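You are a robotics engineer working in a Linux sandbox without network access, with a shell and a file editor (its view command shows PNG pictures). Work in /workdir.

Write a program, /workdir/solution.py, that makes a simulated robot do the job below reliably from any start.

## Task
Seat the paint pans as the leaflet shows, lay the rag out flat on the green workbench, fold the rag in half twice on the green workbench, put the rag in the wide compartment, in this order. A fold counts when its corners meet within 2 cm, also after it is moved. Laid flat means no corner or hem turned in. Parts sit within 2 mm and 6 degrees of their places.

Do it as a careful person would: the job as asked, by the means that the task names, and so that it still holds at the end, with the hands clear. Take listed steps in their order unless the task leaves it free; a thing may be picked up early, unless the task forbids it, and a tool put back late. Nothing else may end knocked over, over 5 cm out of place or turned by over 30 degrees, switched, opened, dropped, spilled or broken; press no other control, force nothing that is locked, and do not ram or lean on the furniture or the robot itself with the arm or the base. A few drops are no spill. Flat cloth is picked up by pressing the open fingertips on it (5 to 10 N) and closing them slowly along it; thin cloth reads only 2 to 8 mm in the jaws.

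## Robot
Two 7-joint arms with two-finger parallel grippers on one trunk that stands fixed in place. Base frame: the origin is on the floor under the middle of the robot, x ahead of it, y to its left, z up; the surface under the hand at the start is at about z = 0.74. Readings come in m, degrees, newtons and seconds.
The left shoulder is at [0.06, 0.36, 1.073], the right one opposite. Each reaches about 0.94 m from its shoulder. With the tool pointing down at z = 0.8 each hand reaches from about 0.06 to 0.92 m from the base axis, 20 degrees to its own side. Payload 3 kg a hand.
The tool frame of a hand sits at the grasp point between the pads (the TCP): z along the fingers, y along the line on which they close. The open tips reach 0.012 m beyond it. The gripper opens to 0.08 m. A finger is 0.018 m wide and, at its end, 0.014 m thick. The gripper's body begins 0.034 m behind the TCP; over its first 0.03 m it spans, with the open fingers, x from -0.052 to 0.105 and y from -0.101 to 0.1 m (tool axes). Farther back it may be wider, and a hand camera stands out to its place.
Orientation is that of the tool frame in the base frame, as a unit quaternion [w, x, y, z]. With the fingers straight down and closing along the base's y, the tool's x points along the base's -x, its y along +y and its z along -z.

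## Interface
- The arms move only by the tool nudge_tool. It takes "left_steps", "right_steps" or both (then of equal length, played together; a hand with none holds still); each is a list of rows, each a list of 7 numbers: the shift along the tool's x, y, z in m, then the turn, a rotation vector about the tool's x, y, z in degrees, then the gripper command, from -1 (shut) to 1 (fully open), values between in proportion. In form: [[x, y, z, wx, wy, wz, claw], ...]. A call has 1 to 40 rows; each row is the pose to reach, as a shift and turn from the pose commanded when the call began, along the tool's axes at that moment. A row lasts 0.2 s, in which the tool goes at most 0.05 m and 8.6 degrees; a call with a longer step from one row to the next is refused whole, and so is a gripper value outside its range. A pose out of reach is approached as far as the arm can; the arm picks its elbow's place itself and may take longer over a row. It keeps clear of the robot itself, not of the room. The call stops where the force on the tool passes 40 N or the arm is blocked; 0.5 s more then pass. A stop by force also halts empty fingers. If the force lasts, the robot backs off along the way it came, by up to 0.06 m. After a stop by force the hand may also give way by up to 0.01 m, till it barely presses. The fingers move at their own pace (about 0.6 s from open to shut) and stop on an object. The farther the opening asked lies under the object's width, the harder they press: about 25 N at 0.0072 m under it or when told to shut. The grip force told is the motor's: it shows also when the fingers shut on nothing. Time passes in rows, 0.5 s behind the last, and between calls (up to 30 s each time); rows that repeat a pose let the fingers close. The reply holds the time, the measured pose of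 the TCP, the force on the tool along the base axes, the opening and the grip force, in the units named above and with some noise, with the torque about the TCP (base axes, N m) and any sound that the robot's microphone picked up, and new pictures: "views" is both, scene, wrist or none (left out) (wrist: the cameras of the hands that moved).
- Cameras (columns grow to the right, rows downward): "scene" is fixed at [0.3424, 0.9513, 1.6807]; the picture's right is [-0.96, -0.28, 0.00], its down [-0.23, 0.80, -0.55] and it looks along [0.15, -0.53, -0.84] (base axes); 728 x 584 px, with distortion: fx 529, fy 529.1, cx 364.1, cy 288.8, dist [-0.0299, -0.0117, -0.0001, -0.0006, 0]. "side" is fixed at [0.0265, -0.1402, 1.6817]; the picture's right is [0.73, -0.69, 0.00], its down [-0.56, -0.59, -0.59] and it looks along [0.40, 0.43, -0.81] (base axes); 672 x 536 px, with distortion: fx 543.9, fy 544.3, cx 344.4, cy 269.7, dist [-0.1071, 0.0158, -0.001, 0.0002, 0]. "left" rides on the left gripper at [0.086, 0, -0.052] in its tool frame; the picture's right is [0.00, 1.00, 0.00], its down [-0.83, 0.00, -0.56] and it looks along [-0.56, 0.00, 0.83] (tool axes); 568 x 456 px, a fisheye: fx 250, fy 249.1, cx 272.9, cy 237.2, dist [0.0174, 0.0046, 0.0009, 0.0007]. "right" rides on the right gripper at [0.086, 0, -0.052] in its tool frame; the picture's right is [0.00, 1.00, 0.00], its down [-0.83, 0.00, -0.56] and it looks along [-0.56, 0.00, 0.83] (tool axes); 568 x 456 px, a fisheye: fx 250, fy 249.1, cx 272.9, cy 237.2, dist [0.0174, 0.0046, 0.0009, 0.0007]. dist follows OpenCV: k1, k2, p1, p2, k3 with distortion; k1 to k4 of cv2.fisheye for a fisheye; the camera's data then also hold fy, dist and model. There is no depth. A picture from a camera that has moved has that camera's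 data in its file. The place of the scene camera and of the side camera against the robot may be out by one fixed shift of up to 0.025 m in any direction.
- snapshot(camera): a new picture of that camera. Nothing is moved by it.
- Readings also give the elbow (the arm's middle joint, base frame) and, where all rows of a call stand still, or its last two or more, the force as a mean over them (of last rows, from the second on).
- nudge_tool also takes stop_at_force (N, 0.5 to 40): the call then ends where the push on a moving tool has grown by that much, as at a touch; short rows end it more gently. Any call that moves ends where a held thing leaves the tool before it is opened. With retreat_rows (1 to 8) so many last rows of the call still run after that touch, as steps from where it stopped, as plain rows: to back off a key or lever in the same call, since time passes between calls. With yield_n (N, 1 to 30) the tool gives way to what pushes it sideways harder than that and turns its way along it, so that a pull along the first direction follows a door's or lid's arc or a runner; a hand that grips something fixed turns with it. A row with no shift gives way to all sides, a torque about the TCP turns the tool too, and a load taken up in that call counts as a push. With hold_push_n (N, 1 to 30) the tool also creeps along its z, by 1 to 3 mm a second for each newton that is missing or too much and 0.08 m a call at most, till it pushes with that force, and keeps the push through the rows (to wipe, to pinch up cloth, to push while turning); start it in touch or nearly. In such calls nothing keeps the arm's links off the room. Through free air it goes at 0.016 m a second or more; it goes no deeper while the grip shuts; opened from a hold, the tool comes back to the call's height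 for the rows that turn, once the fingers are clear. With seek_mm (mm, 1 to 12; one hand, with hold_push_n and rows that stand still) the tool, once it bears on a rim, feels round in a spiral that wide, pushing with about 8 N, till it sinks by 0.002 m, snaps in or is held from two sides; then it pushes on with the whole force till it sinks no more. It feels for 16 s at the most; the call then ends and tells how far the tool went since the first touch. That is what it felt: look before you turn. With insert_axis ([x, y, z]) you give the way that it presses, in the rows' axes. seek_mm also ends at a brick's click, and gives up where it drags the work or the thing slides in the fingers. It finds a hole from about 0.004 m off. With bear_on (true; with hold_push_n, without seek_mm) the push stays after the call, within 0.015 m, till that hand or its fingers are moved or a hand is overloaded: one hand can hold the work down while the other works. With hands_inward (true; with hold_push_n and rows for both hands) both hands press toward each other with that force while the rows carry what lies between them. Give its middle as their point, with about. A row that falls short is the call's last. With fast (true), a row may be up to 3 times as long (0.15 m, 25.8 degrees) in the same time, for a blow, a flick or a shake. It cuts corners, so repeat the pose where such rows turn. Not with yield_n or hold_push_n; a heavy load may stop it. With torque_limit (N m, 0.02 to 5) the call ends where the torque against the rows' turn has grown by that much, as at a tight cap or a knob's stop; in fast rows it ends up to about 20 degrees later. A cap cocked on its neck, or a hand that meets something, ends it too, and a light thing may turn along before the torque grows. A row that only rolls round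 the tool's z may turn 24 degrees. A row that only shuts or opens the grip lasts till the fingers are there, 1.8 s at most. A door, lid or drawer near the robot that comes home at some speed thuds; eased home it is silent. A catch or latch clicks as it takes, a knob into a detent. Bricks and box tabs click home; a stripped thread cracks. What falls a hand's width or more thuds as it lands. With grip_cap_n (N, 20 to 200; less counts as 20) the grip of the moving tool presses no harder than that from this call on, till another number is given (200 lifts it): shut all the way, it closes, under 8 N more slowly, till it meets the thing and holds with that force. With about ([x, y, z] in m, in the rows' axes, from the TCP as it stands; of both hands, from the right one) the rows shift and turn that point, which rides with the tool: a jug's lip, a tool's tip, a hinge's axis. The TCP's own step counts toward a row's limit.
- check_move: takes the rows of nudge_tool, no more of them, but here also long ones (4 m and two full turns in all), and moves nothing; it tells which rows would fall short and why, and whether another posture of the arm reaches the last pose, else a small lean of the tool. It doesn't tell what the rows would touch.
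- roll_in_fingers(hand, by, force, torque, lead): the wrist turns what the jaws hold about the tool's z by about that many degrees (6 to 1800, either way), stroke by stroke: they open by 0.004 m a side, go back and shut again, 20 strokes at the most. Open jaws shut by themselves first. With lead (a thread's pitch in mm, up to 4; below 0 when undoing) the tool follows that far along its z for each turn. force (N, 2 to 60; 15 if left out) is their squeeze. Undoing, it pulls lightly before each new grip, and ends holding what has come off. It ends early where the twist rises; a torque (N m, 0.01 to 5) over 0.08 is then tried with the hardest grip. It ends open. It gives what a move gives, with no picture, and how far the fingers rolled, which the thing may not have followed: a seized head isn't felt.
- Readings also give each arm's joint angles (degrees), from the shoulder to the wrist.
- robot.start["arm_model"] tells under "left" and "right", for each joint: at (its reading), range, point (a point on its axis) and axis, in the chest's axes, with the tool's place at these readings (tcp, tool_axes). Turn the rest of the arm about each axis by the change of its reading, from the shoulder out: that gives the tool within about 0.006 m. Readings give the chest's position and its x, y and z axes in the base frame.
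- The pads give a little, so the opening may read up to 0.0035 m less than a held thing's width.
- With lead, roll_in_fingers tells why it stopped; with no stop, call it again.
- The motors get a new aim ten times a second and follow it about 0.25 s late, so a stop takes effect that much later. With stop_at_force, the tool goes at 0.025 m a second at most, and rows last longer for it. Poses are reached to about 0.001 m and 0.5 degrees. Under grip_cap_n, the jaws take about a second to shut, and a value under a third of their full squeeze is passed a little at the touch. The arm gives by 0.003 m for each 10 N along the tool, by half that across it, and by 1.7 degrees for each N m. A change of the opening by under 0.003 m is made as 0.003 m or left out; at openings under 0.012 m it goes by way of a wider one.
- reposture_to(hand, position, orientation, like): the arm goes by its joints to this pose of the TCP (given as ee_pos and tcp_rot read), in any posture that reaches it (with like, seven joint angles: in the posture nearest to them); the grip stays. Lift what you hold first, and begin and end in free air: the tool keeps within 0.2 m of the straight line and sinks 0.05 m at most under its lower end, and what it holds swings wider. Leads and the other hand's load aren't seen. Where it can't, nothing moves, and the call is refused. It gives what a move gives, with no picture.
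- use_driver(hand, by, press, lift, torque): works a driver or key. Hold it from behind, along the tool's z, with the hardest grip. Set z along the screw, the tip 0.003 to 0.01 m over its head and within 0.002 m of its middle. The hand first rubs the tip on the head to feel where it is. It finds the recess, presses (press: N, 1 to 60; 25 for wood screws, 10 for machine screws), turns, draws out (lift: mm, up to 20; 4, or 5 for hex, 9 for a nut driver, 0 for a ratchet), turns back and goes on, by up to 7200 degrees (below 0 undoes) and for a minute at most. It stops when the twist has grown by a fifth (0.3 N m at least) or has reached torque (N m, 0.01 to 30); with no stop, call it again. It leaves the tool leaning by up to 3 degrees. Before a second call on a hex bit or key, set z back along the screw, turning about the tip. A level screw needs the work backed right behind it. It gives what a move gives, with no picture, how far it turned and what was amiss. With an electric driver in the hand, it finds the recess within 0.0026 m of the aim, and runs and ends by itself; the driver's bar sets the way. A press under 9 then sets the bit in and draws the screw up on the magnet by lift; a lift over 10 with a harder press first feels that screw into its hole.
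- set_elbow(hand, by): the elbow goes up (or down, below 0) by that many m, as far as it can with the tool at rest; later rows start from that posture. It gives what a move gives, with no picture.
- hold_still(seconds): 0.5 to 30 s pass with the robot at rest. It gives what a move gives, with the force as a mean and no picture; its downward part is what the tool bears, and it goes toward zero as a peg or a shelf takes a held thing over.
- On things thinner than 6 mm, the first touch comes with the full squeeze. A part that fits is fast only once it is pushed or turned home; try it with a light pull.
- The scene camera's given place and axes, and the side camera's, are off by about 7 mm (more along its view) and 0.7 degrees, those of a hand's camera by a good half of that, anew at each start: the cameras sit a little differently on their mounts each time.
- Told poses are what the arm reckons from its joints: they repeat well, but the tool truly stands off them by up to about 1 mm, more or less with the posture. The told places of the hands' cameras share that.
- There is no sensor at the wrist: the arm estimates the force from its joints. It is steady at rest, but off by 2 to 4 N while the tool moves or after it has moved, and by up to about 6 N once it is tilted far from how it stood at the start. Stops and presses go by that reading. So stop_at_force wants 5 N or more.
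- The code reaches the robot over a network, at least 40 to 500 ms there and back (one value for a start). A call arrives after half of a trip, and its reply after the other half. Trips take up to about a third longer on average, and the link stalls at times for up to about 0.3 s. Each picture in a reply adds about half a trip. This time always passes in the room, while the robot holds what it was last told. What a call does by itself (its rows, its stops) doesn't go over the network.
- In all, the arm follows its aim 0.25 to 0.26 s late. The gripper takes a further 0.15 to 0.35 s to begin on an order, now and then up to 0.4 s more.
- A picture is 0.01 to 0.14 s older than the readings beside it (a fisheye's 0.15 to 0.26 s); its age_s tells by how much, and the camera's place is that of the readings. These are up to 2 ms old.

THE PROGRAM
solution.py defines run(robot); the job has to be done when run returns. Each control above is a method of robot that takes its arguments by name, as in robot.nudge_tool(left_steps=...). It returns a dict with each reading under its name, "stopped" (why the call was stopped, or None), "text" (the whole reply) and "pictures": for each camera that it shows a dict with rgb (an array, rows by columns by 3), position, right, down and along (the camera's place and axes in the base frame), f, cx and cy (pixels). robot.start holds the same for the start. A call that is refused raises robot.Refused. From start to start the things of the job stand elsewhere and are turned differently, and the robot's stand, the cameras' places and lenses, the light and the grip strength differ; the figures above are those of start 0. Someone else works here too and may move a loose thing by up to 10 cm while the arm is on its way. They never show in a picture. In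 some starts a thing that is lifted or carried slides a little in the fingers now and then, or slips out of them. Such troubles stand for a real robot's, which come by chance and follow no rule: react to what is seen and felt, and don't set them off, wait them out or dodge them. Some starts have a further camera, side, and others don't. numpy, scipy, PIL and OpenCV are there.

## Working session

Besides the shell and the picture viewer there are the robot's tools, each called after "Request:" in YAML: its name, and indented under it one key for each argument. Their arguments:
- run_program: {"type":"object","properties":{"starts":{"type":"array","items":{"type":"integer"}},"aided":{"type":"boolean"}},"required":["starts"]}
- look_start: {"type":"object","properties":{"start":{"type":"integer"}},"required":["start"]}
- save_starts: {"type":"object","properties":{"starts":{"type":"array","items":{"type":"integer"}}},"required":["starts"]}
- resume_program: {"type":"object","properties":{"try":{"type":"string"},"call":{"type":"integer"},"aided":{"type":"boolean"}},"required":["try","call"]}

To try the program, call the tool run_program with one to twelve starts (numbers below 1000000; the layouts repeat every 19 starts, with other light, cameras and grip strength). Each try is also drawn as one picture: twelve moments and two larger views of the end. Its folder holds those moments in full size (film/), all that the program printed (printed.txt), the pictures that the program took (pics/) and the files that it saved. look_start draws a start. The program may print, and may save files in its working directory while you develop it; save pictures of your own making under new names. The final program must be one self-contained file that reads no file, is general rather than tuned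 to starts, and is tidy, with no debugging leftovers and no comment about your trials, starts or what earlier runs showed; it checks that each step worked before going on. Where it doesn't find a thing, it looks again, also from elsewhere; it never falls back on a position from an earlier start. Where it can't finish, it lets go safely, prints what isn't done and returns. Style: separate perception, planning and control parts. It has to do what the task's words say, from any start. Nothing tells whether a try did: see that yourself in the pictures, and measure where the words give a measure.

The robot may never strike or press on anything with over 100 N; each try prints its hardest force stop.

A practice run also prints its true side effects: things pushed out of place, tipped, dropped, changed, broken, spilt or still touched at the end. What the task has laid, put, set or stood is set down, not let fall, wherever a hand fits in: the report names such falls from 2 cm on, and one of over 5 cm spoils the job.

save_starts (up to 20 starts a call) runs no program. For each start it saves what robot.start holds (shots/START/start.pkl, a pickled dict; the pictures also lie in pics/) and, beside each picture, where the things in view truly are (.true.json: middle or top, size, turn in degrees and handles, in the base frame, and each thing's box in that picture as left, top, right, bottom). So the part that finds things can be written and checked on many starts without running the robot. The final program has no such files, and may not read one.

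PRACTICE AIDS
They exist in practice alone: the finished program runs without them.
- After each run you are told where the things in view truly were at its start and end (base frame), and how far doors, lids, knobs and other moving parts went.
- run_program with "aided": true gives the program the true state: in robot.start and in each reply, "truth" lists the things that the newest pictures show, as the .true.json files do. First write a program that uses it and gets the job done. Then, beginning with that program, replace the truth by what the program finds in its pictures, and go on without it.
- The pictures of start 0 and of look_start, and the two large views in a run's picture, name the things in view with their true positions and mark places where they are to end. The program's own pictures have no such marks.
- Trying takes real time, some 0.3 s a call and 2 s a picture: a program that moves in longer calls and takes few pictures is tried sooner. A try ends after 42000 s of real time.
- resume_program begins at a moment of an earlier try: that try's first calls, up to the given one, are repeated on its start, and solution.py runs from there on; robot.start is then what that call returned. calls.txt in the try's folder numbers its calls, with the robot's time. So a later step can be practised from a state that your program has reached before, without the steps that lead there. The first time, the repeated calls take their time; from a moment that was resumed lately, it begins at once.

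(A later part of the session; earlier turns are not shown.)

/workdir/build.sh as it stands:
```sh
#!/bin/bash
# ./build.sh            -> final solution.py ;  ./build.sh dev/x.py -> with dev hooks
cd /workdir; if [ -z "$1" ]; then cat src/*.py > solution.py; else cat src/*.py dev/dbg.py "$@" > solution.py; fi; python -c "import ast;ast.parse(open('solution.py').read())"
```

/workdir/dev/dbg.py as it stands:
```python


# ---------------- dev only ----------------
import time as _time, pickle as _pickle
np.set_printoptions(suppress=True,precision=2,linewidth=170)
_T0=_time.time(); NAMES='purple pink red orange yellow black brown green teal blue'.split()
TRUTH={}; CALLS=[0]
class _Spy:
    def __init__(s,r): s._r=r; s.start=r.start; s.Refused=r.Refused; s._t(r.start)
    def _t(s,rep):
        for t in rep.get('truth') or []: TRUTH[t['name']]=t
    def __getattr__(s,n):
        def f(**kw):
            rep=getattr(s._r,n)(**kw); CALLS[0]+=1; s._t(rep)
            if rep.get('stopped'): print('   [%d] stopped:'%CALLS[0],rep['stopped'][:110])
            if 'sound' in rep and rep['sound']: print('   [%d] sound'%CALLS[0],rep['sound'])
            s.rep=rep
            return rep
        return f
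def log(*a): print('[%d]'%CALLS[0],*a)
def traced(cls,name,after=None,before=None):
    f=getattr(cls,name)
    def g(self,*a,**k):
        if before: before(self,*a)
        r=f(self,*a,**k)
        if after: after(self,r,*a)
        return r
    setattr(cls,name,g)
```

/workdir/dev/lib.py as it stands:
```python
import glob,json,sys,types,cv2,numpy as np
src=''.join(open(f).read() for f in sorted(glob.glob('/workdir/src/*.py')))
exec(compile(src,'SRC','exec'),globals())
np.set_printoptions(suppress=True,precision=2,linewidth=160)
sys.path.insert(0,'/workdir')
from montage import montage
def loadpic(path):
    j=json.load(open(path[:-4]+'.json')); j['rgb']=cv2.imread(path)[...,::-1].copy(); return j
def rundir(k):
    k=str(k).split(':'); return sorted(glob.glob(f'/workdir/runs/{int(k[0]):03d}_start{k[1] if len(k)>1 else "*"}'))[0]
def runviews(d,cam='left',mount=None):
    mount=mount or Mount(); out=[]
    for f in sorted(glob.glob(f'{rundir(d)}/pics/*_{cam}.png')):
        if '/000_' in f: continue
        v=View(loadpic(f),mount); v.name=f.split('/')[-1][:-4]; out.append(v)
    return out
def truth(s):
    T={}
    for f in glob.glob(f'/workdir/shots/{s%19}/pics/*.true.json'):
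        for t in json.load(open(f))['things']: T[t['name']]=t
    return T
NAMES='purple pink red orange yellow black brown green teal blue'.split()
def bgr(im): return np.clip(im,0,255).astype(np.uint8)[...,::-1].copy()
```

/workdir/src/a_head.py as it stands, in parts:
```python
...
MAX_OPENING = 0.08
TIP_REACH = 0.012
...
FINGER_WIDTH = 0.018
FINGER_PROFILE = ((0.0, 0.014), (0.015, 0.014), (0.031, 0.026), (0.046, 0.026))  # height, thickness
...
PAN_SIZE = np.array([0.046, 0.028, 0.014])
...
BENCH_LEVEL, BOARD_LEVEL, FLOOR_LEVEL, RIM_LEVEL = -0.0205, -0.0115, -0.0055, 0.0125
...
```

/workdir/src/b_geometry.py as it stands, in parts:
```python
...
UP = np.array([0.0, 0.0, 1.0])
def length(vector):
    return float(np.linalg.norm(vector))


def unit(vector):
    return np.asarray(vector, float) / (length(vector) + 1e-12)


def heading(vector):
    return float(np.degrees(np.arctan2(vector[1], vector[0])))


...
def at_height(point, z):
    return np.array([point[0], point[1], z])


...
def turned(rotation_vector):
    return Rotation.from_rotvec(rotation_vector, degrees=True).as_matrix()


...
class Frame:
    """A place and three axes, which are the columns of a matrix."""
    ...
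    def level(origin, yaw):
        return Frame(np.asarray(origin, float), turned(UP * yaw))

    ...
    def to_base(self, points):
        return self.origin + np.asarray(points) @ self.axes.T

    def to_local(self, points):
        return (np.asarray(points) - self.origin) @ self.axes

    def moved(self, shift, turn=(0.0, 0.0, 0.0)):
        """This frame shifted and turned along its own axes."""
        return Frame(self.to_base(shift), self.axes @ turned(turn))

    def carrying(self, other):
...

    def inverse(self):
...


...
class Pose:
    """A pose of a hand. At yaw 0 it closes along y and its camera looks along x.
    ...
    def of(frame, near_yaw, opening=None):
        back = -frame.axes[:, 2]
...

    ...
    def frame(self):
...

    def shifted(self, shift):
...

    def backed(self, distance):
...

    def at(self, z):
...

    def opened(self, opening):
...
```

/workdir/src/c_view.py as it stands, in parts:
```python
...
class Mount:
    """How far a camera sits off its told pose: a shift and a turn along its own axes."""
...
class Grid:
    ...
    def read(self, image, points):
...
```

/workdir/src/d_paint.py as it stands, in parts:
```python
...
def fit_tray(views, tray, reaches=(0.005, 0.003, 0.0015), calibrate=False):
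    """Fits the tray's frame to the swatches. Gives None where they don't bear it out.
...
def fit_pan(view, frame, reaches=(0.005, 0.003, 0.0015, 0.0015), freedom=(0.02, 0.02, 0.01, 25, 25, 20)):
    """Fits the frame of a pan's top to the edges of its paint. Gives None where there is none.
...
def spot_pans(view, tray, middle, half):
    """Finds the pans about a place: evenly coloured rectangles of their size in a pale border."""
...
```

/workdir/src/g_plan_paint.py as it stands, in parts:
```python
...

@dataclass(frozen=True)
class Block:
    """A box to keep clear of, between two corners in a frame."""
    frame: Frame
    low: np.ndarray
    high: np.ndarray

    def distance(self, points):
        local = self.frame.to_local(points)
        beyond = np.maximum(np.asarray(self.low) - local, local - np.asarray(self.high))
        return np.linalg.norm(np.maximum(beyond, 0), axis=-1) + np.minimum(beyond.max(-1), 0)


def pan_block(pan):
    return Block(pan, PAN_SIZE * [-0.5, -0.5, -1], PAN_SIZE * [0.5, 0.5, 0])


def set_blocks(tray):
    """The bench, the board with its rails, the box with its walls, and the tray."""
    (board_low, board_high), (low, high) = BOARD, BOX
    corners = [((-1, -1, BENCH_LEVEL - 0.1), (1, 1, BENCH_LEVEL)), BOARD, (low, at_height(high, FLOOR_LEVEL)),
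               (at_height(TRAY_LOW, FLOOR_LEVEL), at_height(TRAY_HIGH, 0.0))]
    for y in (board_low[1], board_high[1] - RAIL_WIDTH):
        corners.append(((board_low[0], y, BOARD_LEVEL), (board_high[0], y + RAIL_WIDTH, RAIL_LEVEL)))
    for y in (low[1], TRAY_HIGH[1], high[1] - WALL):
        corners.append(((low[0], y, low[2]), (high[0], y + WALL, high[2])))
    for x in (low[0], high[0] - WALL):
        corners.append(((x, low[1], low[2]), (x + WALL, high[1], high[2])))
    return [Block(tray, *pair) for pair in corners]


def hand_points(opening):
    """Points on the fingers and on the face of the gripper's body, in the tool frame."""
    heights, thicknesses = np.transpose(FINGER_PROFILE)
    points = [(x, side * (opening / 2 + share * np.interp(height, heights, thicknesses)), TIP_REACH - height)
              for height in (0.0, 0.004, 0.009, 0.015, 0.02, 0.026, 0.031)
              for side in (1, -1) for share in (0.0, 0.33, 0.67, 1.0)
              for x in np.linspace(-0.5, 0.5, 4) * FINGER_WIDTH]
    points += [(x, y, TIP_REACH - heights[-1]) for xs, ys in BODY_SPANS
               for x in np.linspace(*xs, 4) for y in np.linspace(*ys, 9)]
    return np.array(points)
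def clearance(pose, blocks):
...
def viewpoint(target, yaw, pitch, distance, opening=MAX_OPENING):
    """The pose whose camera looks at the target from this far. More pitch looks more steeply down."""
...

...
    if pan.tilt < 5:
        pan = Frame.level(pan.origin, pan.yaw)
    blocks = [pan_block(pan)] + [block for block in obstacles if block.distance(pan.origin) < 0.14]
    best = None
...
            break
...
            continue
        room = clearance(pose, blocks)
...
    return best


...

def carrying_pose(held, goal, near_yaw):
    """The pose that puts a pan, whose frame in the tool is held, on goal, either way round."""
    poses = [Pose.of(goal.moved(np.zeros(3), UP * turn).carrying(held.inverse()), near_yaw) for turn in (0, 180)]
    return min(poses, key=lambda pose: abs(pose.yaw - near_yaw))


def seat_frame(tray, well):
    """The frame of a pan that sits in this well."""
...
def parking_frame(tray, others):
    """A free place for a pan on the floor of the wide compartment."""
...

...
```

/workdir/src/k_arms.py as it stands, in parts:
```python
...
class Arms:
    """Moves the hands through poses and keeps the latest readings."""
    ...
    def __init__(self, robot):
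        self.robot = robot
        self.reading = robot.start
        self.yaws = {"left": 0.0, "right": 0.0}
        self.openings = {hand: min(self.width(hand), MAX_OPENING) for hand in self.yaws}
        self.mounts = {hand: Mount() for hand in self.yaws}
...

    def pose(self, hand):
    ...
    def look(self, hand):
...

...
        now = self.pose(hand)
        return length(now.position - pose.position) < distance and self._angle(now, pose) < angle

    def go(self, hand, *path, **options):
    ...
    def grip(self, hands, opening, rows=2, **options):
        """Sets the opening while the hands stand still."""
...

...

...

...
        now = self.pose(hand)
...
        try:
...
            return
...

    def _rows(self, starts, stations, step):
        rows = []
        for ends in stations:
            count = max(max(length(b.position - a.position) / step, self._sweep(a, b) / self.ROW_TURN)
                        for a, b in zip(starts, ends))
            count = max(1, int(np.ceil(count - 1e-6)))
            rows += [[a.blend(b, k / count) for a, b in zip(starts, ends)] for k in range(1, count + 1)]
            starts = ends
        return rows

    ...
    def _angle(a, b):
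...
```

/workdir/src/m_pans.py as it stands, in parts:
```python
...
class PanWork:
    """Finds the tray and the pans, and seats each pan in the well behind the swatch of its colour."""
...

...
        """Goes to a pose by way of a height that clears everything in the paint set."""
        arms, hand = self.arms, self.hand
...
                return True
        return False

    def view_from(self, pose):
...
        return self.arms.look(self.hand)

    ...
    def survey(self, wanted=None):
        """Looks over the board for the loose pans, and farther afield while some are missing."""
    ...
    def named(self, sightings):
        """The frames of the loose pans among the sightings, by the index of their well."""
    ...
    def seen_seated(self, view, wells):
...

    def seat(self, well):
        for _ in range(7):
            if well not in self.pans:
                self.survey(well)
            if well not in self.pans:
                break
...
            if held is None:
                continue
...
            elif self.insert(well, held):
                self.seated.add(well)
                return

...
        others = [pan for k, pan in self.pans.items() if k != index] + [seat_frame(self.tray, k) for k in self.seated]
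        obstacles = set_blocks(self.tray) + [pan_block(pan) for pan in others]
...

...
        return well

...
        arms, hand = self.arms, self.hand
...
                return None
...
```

```bash
cd /workdir && python - <<'E'
p='src/a_head.py'; s=open(p).read()
s=s.replace("TIP_REACH = 0.012\n","TIP_REACH = 0.012\nWRIST_LENGTH = 0.207\n")
open(p,'w').write(s)
p='src/g_plan_paint.py'; s=open(p).read()
a=s.index('def plan_pan_grasp'); b=s.index('def carrying_pose')
s=s[:a]+'''@dataclass(frozen=True)
class PanGrasp:
    """A way to take a pan. A direct one holds it so that it can go straight into its well."""
    pose: Pose
    width: float
    direct: bool
    room: float
    score: float


def pan_grasp_options(pan, shoulder, easy_yaw):
    """Grasps of a pan with their drawbacks, the clearance aside.

    The hand closes along one of the pan's axes and may swing about it. Swung away from the
    shoulder, it reaches pans for which the elbow would have to bend too far.
    """
    for by_ends, half_turn in product((True, False), (0, 180)):
        square = pan.moved(np.zeros(3), UP * (half_turn + 90 * by_ends)).moved(np.zeros(3), (0, 180, 0))
        width = PAN_SIZE[0 if by_ends else 1]
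        upright = np.degrees(np.arctan2(-square.axes[2, 0], -square.axes[2, 2]))
        for swing in {0.0, *np.round(upright + np.array([0, 10, -10, 18, -18, 25, -25]))}:
            tool = square.moved(np.zeros(3), (0, swing, 0))
            pose = Pose.of(tool, easy_yaw)
            reach = length((pose.backed(WRIST_LENGTH).position - shoulder)[:2])
            if abs(pose.yaw - easy_yaw) > 135 or reach < 0.27:
                continue
            direct = by_ends and abs(swing) < 13
            drawback = (0.0013 * (not direct) + 0.035 * max(0.0, 0.33 - reach) + 1.5e-5 * abs(swing)
                        + 0.6e-5 * tool.tilt + 4e-6 * abs(pose.yaw - easy_yaw))
            slides = (0.0, 0.004, -0.004) if by_ends else (0.0, 0.006, -0.006, 0.012, -0.012)
            for slack, offset, slide, overlap in product((0.01, 0.006), (0, 0.0015, -0.0015), slides, (0.009, 0.006)):
                tips = square.to_base((slide, offset, overlap - 0.004 * abs(np.sin(np.radians(swing)))))
                extra = 0.2 * abs(offset) + 0.12 * abs(slide) + 0.3 * (0.009 - overlap) + 0.01 * (0.01 - slack)
                yield (drawback + extra, width, direct,
                       replace(pose, position=tips - TIP_REACH * tool.axes[:, 2], opening=width + slack))


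def plan_pan_grasp(pan, obstacles, shoulder, easy_yaw, barred=()):
    """The best grasp of a pan, leaving out those that are turned like one of the barred poses."""
    if pan.tilt < 5:
        pan = Frame.level(pan.origin, pan.yaw)
    blocks = [pan_block(pan)] + [block for block in obstacles if block.distance(pan.origin) < 0.14]
    best = None
    for drawback, width, direct, pose in sorted(pan_grasp_options(pan, shoulder, easy_yaw), key=lambda o: o[0]):
        if best is not None and best.score >= -drawback:
            break
        if any(abs(pose.yaw - bad.yaw) < 20 and length(np.subtract(pose.lean, bad.lean)) < 6 for bad in barred):
            continue
        room = clearance(pose, blocks)
        score = -drawback - 0.5 * max(0.0, 0.003 - room) - 4 * max(0.0, 0.002 - room)
        if best is None or score > best.score:
            best = PanGrasp(pose, width, direct, room, score)
    return best


def fingertip_height(pose):
    """The height of the lowest corner of the fingers, with a pan between them."""
    return float(pose.frame.to_base(hand_points(PAN_SIZE[0]))[:, 2].min())


'''+s[b:]
s+='''

def parking_pose(held, goal, near_yaw):
    """Sets a pan on goal; if it sits very askew in the fingers, on its edge, from which it tips flat."""
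    flat = carrying_pose(held, goal, near_yaw)
    pose = replace(flat, lean=unit(flat.lean) * min(length(flat.lean), 24.0))
    corners = np.array(list(product((-0.5, 0.5), (-0.5, 0.5), (-1.0, 0.0)))) * PAN_SIZE
    lowest = min(pose.frame.carrying(held).to_base(corners)[:, 2].min(), fingertip_height(pose) - 0.001)
    return pose.shifted(UP * (goal.origin[2] - PAN_SIZE[2] - lowest))
'''
open(p,'w').write(s)

p='src/k_arms.py'; s=open(p).read()
s=s.replace('''        self.mounts = {hand: Mount() for hand in self.yaws}
''','''        self.mounts = {hand: Mount() for hand in self.yaws}
        chest = Frame(np.array(robot.start["chest position"]), np.array(robot.start["chest axes"]).T)
        self.shoulders = {hand: chest.to_base(robot.start["arm_model"][hand]["point"][0]) for hand in self.yaws}
''')
s=s.replace('''    def _rows(self''','''    def slide(self, hand, position, **options):
        """Shifts a hand without turning it, which is the most exact way to move it."""
        return self.go(hand, replace(self.pose(hand), position=position), **options)

    def is_wound(self, hand):
        """Whether the shoulder or the forearm has twisted far round."""
        joints = self.reading[hand + "_joint angles"]
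        return abs(joints[2]) > 85 or abs(joints[4]) > 110

    def unwind(self, hand, pose):
        """Goes by the joints to a pose in free air, with the elbow up and the arm untwisted."""
        now = self.pose(hand)
        self.go(hand, now.shifted(at_height(0.3 * (pose.position - now.position), 0.0)).at(pose.position[2]))
        mirror = 1 if hand == "left" else -1
        azimuth = heading(pose.position - self.shoulders[hand])
        x, y, z, w = map(float, Rotation.from_matrix(pose.frame.axes).as_quat())
        like = [-mirror * azimuth, 5.0, 0.0, 140.0, 0.0, 35.0, float(mirror * (pose.yaw - azimuth))]
        try:
            self.reading = self.robot.reposture_to(hand=hand, position=[*map(float, pose.position)],
                                                   orientation=[w, x, y, z], like=like)
        except self.robot.Refused:
            return
        self.yaws[hand] = pose.yaw

    def _rows(self''')
open(p,'w').write(s)

p='src/m_pans.py'; s=open(p).read()
a=s.index('    def travel'); b=s.index('    def view_from')
s=s[:a]+'''    def travel(self, goal):
        """Goes to a pose by way of a height that clears everything in the paint set."""
        arms, hand = self.arms, self.hand
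        safe = self.tray.origin[2] + 0.062
        for attempt in range(2):
            now = arms.pose(hand)
            far = length((goal.position - now.position)[:2]) > 0.025 or abs(goal.yaw - now.yaw) > 15
            if attempt or far and arms.is_wound(hand):
                open_air = arms.shoulders[hand][:2] + 0.42 * unit((self.tray.origin - arms.shoulders[hand])[:2])
                arms.unwind(hand, Pose(at_height(open_air, safe + 0.1), float(np.clip(goal.yaw, -60, 60))))
                now, far = arms.pose(hand), True
            path = [now.at(max(now.position[2], safe)), goal.at(max(goal.position[2], safe))] if far else []
            arms.go(hand, *path, goal, rest=2)
            if arms.is_at(hand, goal):
                return True
        return False

'''+s[b:]
s=s.replace("self.travel(pose, rest=2)","self.travel(pose)")
a=s.index('    def seat(self')
s=s[:a]+'''    def seat(self, well):
        for _ in range(7):
            if well not in self.pans:
                self.survey(well)
            if well not in self.pans:
                break
            index = self.choose_pan(well)
            grasp, held = self.pick(index)
            if held is None:
                continue
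            if index != well or not grasp.direct:
                self.park(index, held)
            elif self.insert(well, held):
                self.seated.add(well)
                return

    def grasp_for(self, index, barred=()):
        others = [pan for k, pan in self.pans.items() if k != index] + [seat_frame(self.tray, k) for k in self.seated]
        obstacles = set_blocks(self.tray) + [pan_block(pan) for pan in others]
        return plan_pan_grasp(self.pans[index], obstacles, self.arms.shoulders[self.hand], self.well_yaw + 70, barred)

    def choose_pan(self, well):
        """The pan for this well if there is room to take it, else a neighbour that is in its way."""
        distances = {k: length(pan.origin - self.pans[well].origin) for k, pan in self.pans.items()}
        for index in sorted(distances, key=distances.get):
            grasp = self.grasp_for(index) if distances[index] < 0.065 else None
            if grasp is not None and grasp.room > 0.0015:
                return index
        return well

    def approach(self, index):
        """Hovers over a pan and looks at it till the planned grasp is borne out. Gives it, or None."""
        arms, hand = self.arms, self.hand
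        barred, looked = [], False
        for _ in range(6):
            grasp = self.grasp_for(index, barred)
            if grasp is None or grasp.room < 0.0:
                return None
            hover = grasp.pose.backed(0.045)
            if looked and arms.is_at(hand, hover, 0.012, 6):
                return grasp
            if not self.travel(hover):
                barred.append(hover)
                continue
            seen = self.named(spot_pans(arms.look(hand), self.tray, self.pans[index].origin, 0.1))
            if index not in seen:
                above = viewpoint(self.pans[index].origin, self.well_yaw + 90, 25, 0.18)
                seen = self.named(spot_pans(self.view_from(above), self.tray, self.pans[index].origin, 0.15))
            if index not in seen:
                del self.pans[index]
                return None
            self.pans.update(seen)
            looked = True
        return None

    def pick(self, index):
        """Takes a pan. Gives the grasp and the pan's frame in the tool, which is None after a miss."""
        arms, hand = self.arms, self.hand
        grasp = self.approach(index)
        if grasp is None:
            return None, None
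        arms.go(hand, grasp.pose.backed(0.03), grasp.pose.backed(0.015), rest=1)
        if arms.go(hand, grasp.pose, step=0.005, stop_at_force=9):
            arms.grip([hand], 0.0)
            if abs(arms.width(hand) - grasp.width + 0.001) < 0.003:
                held = arms.pose(hand).frame.inverse().carrying(self.pans.pop(index))
                arms.go(hand, grasp.pose.backed(0.045).opened(0.0), step=0.02)
                return grasp, replace(held, origin=held.origin * [1, 0, 1])
            arms.grip([hand], grasp.pose.opening)
        arms.go(hand, grasp.pose.backed(0.045), step=0.02)
        return grasp, None

    def recheck_held(self, held, over):
        """Brings the pan to a pose and sees how it now sits in the fingers. Gives the view and that frame."""
        arms, hand = self.arms, self.hand
        self.travel(over)
        view = arms.look(hand)
        if arms.width(hand) < 0.02:
            return view, None
        tool = arms.pose(hand).frame
        pan = fit_pan(view, tool.carrying(held), (0.004, 0.003, 0.0015, 0.0015), (0.005, 0.005, 0.003, 12, 12, 8))
        return view, held if pan is None else tool.inverse().carrying(pan)

    def let_go(self):
        arms, hand = self.arms, self.hand
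        arms.grip([hand], max(arms.width(hand), 0.03) + 0.008)
        arms.go(hand, arms.pose(hand).backed(0.03), step=0.015)

    def park(self, index, held):
        """Sets a pan down in the wide compartment, where there is room to take it by its ends."""
        goal = parking_frame(self.tray, self.pans.values())
        if abs(held.axes[1, 1]) > 0.7:
            goal = goal.moved(np.zeros(3), UP * 90)
        _, held = self.recheck_held(held, parking_pose(held, goal, self.well_yaw).shifted(UP * 0.05))
        if held is not None:
            pose = parking_pose(held, goal, self.well_yaw)
            self.arms.go(self.hand, pose.shifted(UP * 0.008), step=0.02)
            self.arms.go(self.hand, pose, step=0.004, stop_at_force=7)
            self.pans[index] = goal
        self.let_go()

    def insert(self, well, held):
        """Lowers the held pan into its well, lets go, and tells whether it sits there."""
        seat = seat_frame(self.tray, well)
        for _ in range(3):
            view, held = self.recheck_held(held, carrying_pose(held, seat, self.well_yaw).shifted(UP * 0.045))
            if held is None:
                self.let_go()
                return False
            if self.lower_into(fit_tray([view], self.tray) or self.tray, well, held):
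                break
        self.let_go()
        view = self.view_from(viewpoint(seat.origin, self.well_yaw, 18, 0.14, None))
        if self.seen_seated(view, [well]):
            return True
        self.pans.update(self.named(spot_pans(view, self.tray, seat.origin, 0.1)))
        return False

    def lower_into(self, tray, well, held):
        """Goes down as far as the fingers allow. Tells whether the pan has entered the well."""
        arms, hand = self.arms, self.hand
        pose = carrying_pose(held, seat_frame(tray, well), self.well_yaw)
        rim = pose.position[2] - FLOOR_LEVEL
        lowest = pose.position[2] + max(0.0, tray.origin[2] + 0.0008 - fingertip_height(pose))
        arms.go(hand, pose.at(rim + 0.01), step=0.02, rest=1)
        for height in (0.005, 0.003, 0.002):
            arms.slide(hand, at_height(pose.position, rim + height), rest=1)
            if length((arms.pose(hand).position - pose.position)[:2]) < 0.0003:
                break
        arms.slide(hand, at_height(pose.position, lowest), step=0.003, stop_at_force=7)
        return arms.pose(hand).position[2] < max(lowest + 0.0008, rim - 0.003)
'''
s=s.replace("    MIN_ROOM = 0.0018\n","")
open(p,'w').write(s)
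p='src/k_arms.py'; s=open(p).read()
s=s.replace("def is_at(self, hand, pose, tolerance=0.006):","def is_at(self, hand, pose, distance=0.006, angle=3.0):").replace("< tolerance and self._angle(now, pose) < 3","< distance and self._angle(now, pose) < angle")
open(p,'w').write(s)
E
cat > dev/hooks_pan.py <<'E'
def _short(p): return f"{np.round(p.position*1e3).astype(int)} yaw {p.yaw:.0f} lean {np.round(p.lean)}"
def _held(s,r,held,over):
    t=fit_tray([r[0]],s.tray)
    log('  held',held.origin*1e3,'->',None if r[1] is None else ('SAME' if r[1] is held else f"{r[1].origin*1e3} rot {Rotation.from_matrix(held.axes.T@r[1].axes).as_rotvec(degrees=True)}"),'w',s.arms.width('left'),'tray',None if t is None else (t.origin-s.tray.origin)*1e3)
traced(PanWork,'recheck_held',_held)
_ERR=[]
def _sl(s,r,hand,pos): _ERR.append(np.round((s.pose(hand).position-pos)*1e3,1).tolist())
traced(Arms,'slide',_sl)
def _li(s,r,*a): log('  lower',r,_ERR,s.arms.reading['left_ft_force']); _ERR.clear()
traced(PanWork,'lower_into',_li)
def _ss(s,r,view,wells):
    tray=fit_tray([view],s.tray) or s.tray
    for k in wells:
        p=fit_pan(view,seat_frame(tray,k),(.002,.0015,.0015))
        if len(wells)==1 or k not in r: log('  seated',NAMES[k],k in r,None if p is None else f"{seat_frame(tray,k).to_local(p.origin)*1e3} tilt {p.tilt:.1f}")
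traced(PanWork,'seen_seated',_ss)
def _ap(s,g,k):
    t=TRUTH.get(NAMES[k]+' paint pan'); f=s.pans.get(k)
    log('pick',NAMES[k],None if g is None else f"{_short(g.pose)} w{g.width*1e3:.0f} direct {g.direct} room {g.room*1e3:.1f}", '' if f is None or t is None else (f.to_base([0,0,-.007])-t['centre'])*1e3,'' if f is None else 'tilt %.0f'%f.tilt,np.round(s.arms.reading['left_joint angles']).astype(int),'t',s.arms.reading['clock'])
traced(PanWork,'approach',_ap)
traced(PanWork,'pick',lambda s,r,k: r[1] is None and log('  MISS',NAMES[k],s.arms.width('left')))
traced(PanWork,'survey',lambda s,r,*a: log('survey',a,sorted(s.pans)))
traced(PanWork,'locate_tray',lambda s,r: log('tray',s.tray.origin*1e3,round(s.tray.yaw,2),s.arms.mounts['left'].error*[1e3,1e3,1e3,1,1,1]))
traced(Arms,'unwind',lambda s,r,h,p: log('UNWIND',h,s.reading[h+'_joint angles']))
traced(PanWork,'travel',lambda s,r,g: r or log('TRAVEL FAILED',_short(g)))
E
cat > dev/p1.py <<'E'
def run(robot):
    robot=_Spy(robot); arms=Arms(robot); w=PanWork(arms,'left')
    arms.go('right',Pose(np.array([.45,-.1,1.02]),0.))
    try: w.run()
    except Unfinished as e: print(e)
    open('log.txt','w').write('')
    log('done',sorted(w.seated),arms.reading['clock'],'real %.0f'%(_time.time()-_T0))
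E
./build.sh dev/hooks_pan.py dev/p1.py
cat > /tmp/t.py <<'E'
import sys,time; sys.path.insert(0,'dev')
from lib import *
for s in range(19):
    T=truth(s); b=np.array(T['green workbench']['top'])[:2]-[.707,.518]
    w=PanWork(types.SimpleNamespace(shoulders={'left':np.array([.06,.36,1.073])}),'left'); w.tray=Frame.level([.547+b[0],.4305+b[1],.7605],0)
    for k,n in enumerate(NAMES):
        t=T.get(n+' paint pan')
        if t is None: continue
        R=turned([0,-t['tilt'],0])@turned(UP*(t['yaw']+90))
        w.pans[k]=Frame(np.array(t['centre'])+R[:,2]*.007,R)
    out=[]; t0=time.time()
    for k in range(10):
        if k not in w.pans: continue
        while True:
            j=w.choose_pan(k); g=w.grasp_for(j)
            reach=length((g.pose.backed(.207).position-[.06,.36,0])[:2])
            if not g.direct or j!=k or g.room<.0028 or reach<.32: out.append(f"{NAMES[j][:3]}{'' if g.direct else '-PARK'}{'' if j==k else '-ASIDE'}:{g.room*1e3:.1f}/y{g.pose.yaw:.0f}/L{np.round(g.pose.lean).astype(int)}/r{reach:.2f}")
            del w.pans[j]
            if j==k: break
    print(s,' '.join(out),'%.1f'%(time.time()-t0))
E
python /tmp/t.py
```

```text
0 pin:4.1/y2/L[10  0]/r0.31 gre:4.1/y-89/L[ 0 10]/r0.31 0.2
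1 pin-PARK:3.1/y0/L[25  0]/r0.35 0.2
2 pin-PARK:3.6/y17/L[22 13]/r0.34 red-PARK:3.0/y11/L[0 0]/r0.37 ora-PARK:2.7/y8/L[10  5]/r0.35 gre:4.1/y42/L[7 7]/r0.32 1.5
3 pin-PARK:3.6/y1/L[25  1]/r0.29 ora-PARK:3.6/y43/L[ 9 26]/r0.35 bla-PARK:3.0/y-93/L[0 0]/r0.50 gre:4.1/y-1/L[10  0]/r0.29 blu:4.1/y6/L[10  1]/r0.30 0.7
4 ora-PARK:4.6/y29/L[ 5 11]/r0.36 gre:4.1/y-56/L[ 6 -8]/r0.30 0.2
5 pur-PARK:5.0/y-89/L[0 0]/r0.56 pin-PARK:4.3/y36/L[ 9 18]/r0.34 bla-PARK:5.0/y55/L[0 0]/r0.60 0.8
6 gre-PARK:4.5/y39/L[ 7 19]/r0.35 0.2
7 ora:2.1/y5/L[0 0]/r0.35 bro:2.8/y-34/L[-15  -4]/r0.37 0.3
8 pur:2.6/y-73/L[-19   5]/r0.33 pin-PARK:2.9/y2/L[25  1]/r0.33 ora:4.1/y3/L[10  1]/r0.31 gre-PARK:2.9/y-15/L[24 -6]/r0.30 tea:2.6/y-74/L[-3 10]/r0.33 0.6
9 pur-PARK:3.0/y-108/L[-20   7]/r0.49 pin-PARK:2.9/y92/L[-1 25]/r0.29 gre:4.1/y37/L[8 6]/r0.31 1.3
10 ora-PARK:3.1/y-11/L[ 9 -5]/r0.33 gre:4.1/y-80/L[-2 10]/r0.31 0.2
11 pur-PARK:5.0/y-93/L[0 0]/r0.45 bro:2.3/y60/L[-13   7]/r0.30 0.4
12 pin:4.1/y2/L[10  0]/r0.30 red-PARK:5.0/y-90/L[0 0]/r0.36 bla-PARK:5.0/y-90/L[0 0]/r0.57 bro:2.5/y37/L[-14   3]/r0.40 0.6
13 pin-PARK:2.9/y2/L[25  1]/r0.34 gre:4.1/y-105/L[ 3 10]/r0.30 0.2
14 pin:4.1/y2/L[10  0]/r0.30 yel-PARK:5.0/y1/L[0 0]/r0.46 bla-PARK:5.0/y6/L[0 0]/r0.56 gre:2.9/y56/L[-11   7]/r0.28 0.8
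15 pur-PARK:5.0/y-3/L[-19   0]/r0.41 gre-PARK:4.3/y13/L[16 11]/r0.33 0.5
16 blu-PARK:5.0/y-8/L[0 0]/r0.38 0.6
17 pur-PARK:5.0/y-13/L[0 0]/r0.56 pin-PARK:3.9/y-20/L[  7 -10]/r0.33 gre-PARK:3.0/y-0/L[0 0]/r0.34 0.4
18 pur-PARK:2.1/y-101/L[-24   5]/r0.49 pin-PARK:2.9/y2/L[25  1]/r0.34 bla-PARK:3.0/y-43/L[0 0]/r0.52 gre:4.1/y-93/L[ 1 10]/r0.31 3.1
```

```bash
cd /workdir && python - <<'E'
p='dev/dbg.py'; s=open(p).read()
s=s.replace("def log(*a): print('[%d]'%CALLS[0],*a)","def log(*a):\n    with open('log.txt','a') as f: print('[%d]'%CALLS[0],*a,file=f)")
s=s.replace("print('   [%d] stopped:'%CALLS[0],rep['stopped'][:110])","log('   stopped:',rep['stopped'][:110])")
s=s.replace("if 'sound' in rep and rep['sound']: print('   [%d] sound'%CALLS[0],rep['sound'])","for ln in rep['text'].split('\\n'):\n                if 'sound' in ln or 'heard' in ln: log('   SOUND',ln[:100])")
open(p,'w').write(s)
E
sed -i "/open('log.txt','w')/d" dev/p1.py; ./build.sh dev/hooks_pan.py dev/p1.py
```

```text
(no output)
```

Request:
run_program:
  starts: [1,3]
  aided: true

```text
start 1: the program ran to its end; ended at 304 s after 213 calls; force stops 0; side effects: none; picture: runs/023_start1/film.png
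truly, at the start (base frame, m): yellow paint pan middle [0.408, 0.63, 0.756], turned 1.0 degrees; orange paint pan middle [0.33, 0.54, 0.756], turned 36.0 degrees; red paint pan middle [0.408, 0.466, 0.756], turned 0.0 degrees; pink paint pan middle [0.315, 0.387, 0.755], turned 90.0 degrees; purple paint pan middle [0.321, 0.699, 0.756], turned -43.0 degrees; blue paint pan middle [0.408, 0.384, 0.756], turned 3.0 degrees; teal paint pan middle [0.408, 0.548, 0.756], turned -3.0 degrees; green paint pan middle [0.345, 0.466, 0.756], turned -1.0 degrees; brown paint pan middle [0.345, 0.63, 0.756], turned 0.0 degrees; black paint pan middle [0.377, 0.76, 0.756], turned 108.0 degrees; rag middle [0.515, 0.011, 0.767], its own corners [[0.563, 0.024, 0.741], [0.497, 0.104, 0.741], [0.566, 0.063, 0.797], [0.497, -0.11, 0.741]], 21% lying open; green workbench top [0.707, 0.518, 0.74], turned 90.0 degrees; wide compartment top [0.577, 0.641, 0.755], turned 90.0 degrees; paint board middle [0.515, 0.548, 0.75], turned -90.0 degrees; sketch box middle [0.577, 0.548, 0.761], turned -90.0 degrees
truly, at the end (base frame, m): yellow paint pan middle [0.634, 0.497, 0.762], turned -90.0 degrees; orange paint pan middle [0.633, 0.464, 0.762], turned -90.0 degrees; red paint pan middle [0.633, 0.429, 0.762], turned -90.0 degrees; pink paint pan middle [0.634, 0.396, 0.762], turned -90.0 degrees; purple paint pan middle [0.633, 0.361, 0.762], turned -90.0 degrees; blue paint pan middle [0.531, 0.498, 0.762], turned -90.0 degrees; teal paint pan middle [0.532, 0.464, 0.762], turned -90.0 degrees; green paint pan middle [0.531, 0.43, 0.762], turned -89.0 degrees; brown paint pan middle [0.531, 0.395, 0.762], turned -90.0 degrees; black paint pan middle [0.532, 0.362, 0.762],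 turned 90.0 degrees; rag middle [0.515, 0.011, 0.767], its own corners [[0.563, 0.024, 0.741], [0.497, 0.104, 0.741], [0.566, 0.063, 0.797], [0.497, -0.11, 0.741]], 21% lying open; green workbench top [0.707, 0.518, 0.74], turned 90.0 degrees; wide compartment top [0.577, 0.64, 0.755], turned 90.0 degrees; sketch box middle [0.577, 0.547, 0.761], turned -90.0 degrees; paint board middle [0.515, 0.548, 0.75], turned -90.0 degrees; paint leaflet middle [0.828, 0.502, 0.873], turned -92.0 degrees

start 3: the program ran to its end; ended at 1389 s after 830 calls; force stops 0; side effects: none; picture: runs/023_start3/film.png
truly, at the start (base frame, m): yellow paint pan middle [0.358, 0.63, 0.756], turned 1.0 degrees; orange paint pan middle [0.261, 0.528, 0.754], turned 137.0 degrees; red paint pan middle [0.358, 0.466, 0.756], turned 0.0 degrees; pink paint pan middle [0.258, 0.408, 0.751], turned -179.0 degrees; purple paint pan middle [0.279, 0.675, 0.756], turned 11.0 degrees; blue paint pan middle [0.319, 0.38, 0.756], turned -174.0 degrees; teal paint pan middle [0.346, 0.535, 0.756], turned 19.0 degrees; green paint pan middle [0.295, 0.466, 0.756], turned -1.0 degrees; brown paint pan middle [0.284, 0.591, 0.756], turned 123.0 degrees; black paint pan middle [0.37, 0.746, 0.756], turned -3.0 degrees; rag middle [0.409, 0.065, 0.765], its own corners [[0.459, 0.087, 0.744], [0.407, 0.179, 0.741], [0.473, 0.113, 0.772], [0.418, -0.047, 0.741]], 20% lying open; green workbench top [0.657, 0.518, 0.74], turned 90.0 degrees; wide compartment top [0.527, 0.641, 0.755], turned 90.0 degrees; paint board middle [0.465, 0.548, 0.75], turned -90.0 degrees; sketch box middle [0.527, 0.548, 0.761], turned -90.0 degrees; blue t-shirt middle [0.715, -0.329, 0.735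], its own corners (two of the hem, then the upper outer ends) [[0.72, -0.248, 0.702], [0.738, -0.324, 0.701], [0.617, -0.345, 0.701], [0.788, -0.268, 0.703]], the middle of its top edge [0.662, -0.421, 0.702], 17% lying open
truly, at the end (base frame, m): yellow paint pan middle [0.585, 0.499, 0.765], turned -89.0 degrees; orange paint pan middle [0.586, 0.465, 0.765], turned -90.0 degrees; red paint pan middle [0.586, 0.431, 0.765], turned -89.0 degrees; pink paint pan middle [0.586, 0.397, 0.765], turned 91.0 degrees; purple paint pan middle [0.587, 0.363, 0.765], turned -89.0 degrees; blue paint pan middle [0.487, 0.497, 0.765], turned 91.0 degrees; teal paint pan middle [0.487, 0.463, 0.765], turned -89.0 degrees; green paint pan middle [0.482, 0.429, 0.765], turned -89.0 degrees; brown paint pan middle [0.487, 0.395, 0.765], turned 91.0 degrees; black paint pan middle [0.483, 0.361, 0.765], turned -89.0 degrees; rag middle [0.409, 0.065, 0.765], its own corners [[0.459, 0.087, 0.744], [0.407, 0.179, 0.741], [0.473, 0.113, 0.772], [0.418, -0.047, 0.741]], 20% lying open; green workbench top [0.657, 0.518, 0.74], turned 90.0 degrees; wide compartment top [0.533, 0.641, 0.755], turned 91.0 degrees; sketch box middle [0.534, 0.547, 0.761], turned -89.0 degrees; paint leaflet middle [0.794, 0.433, 0.873], turned -87.0 degrees; paint board middle [0.465, 0.548, 0.75], turned -90.0 degrees
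10 of the pans are not seated
```

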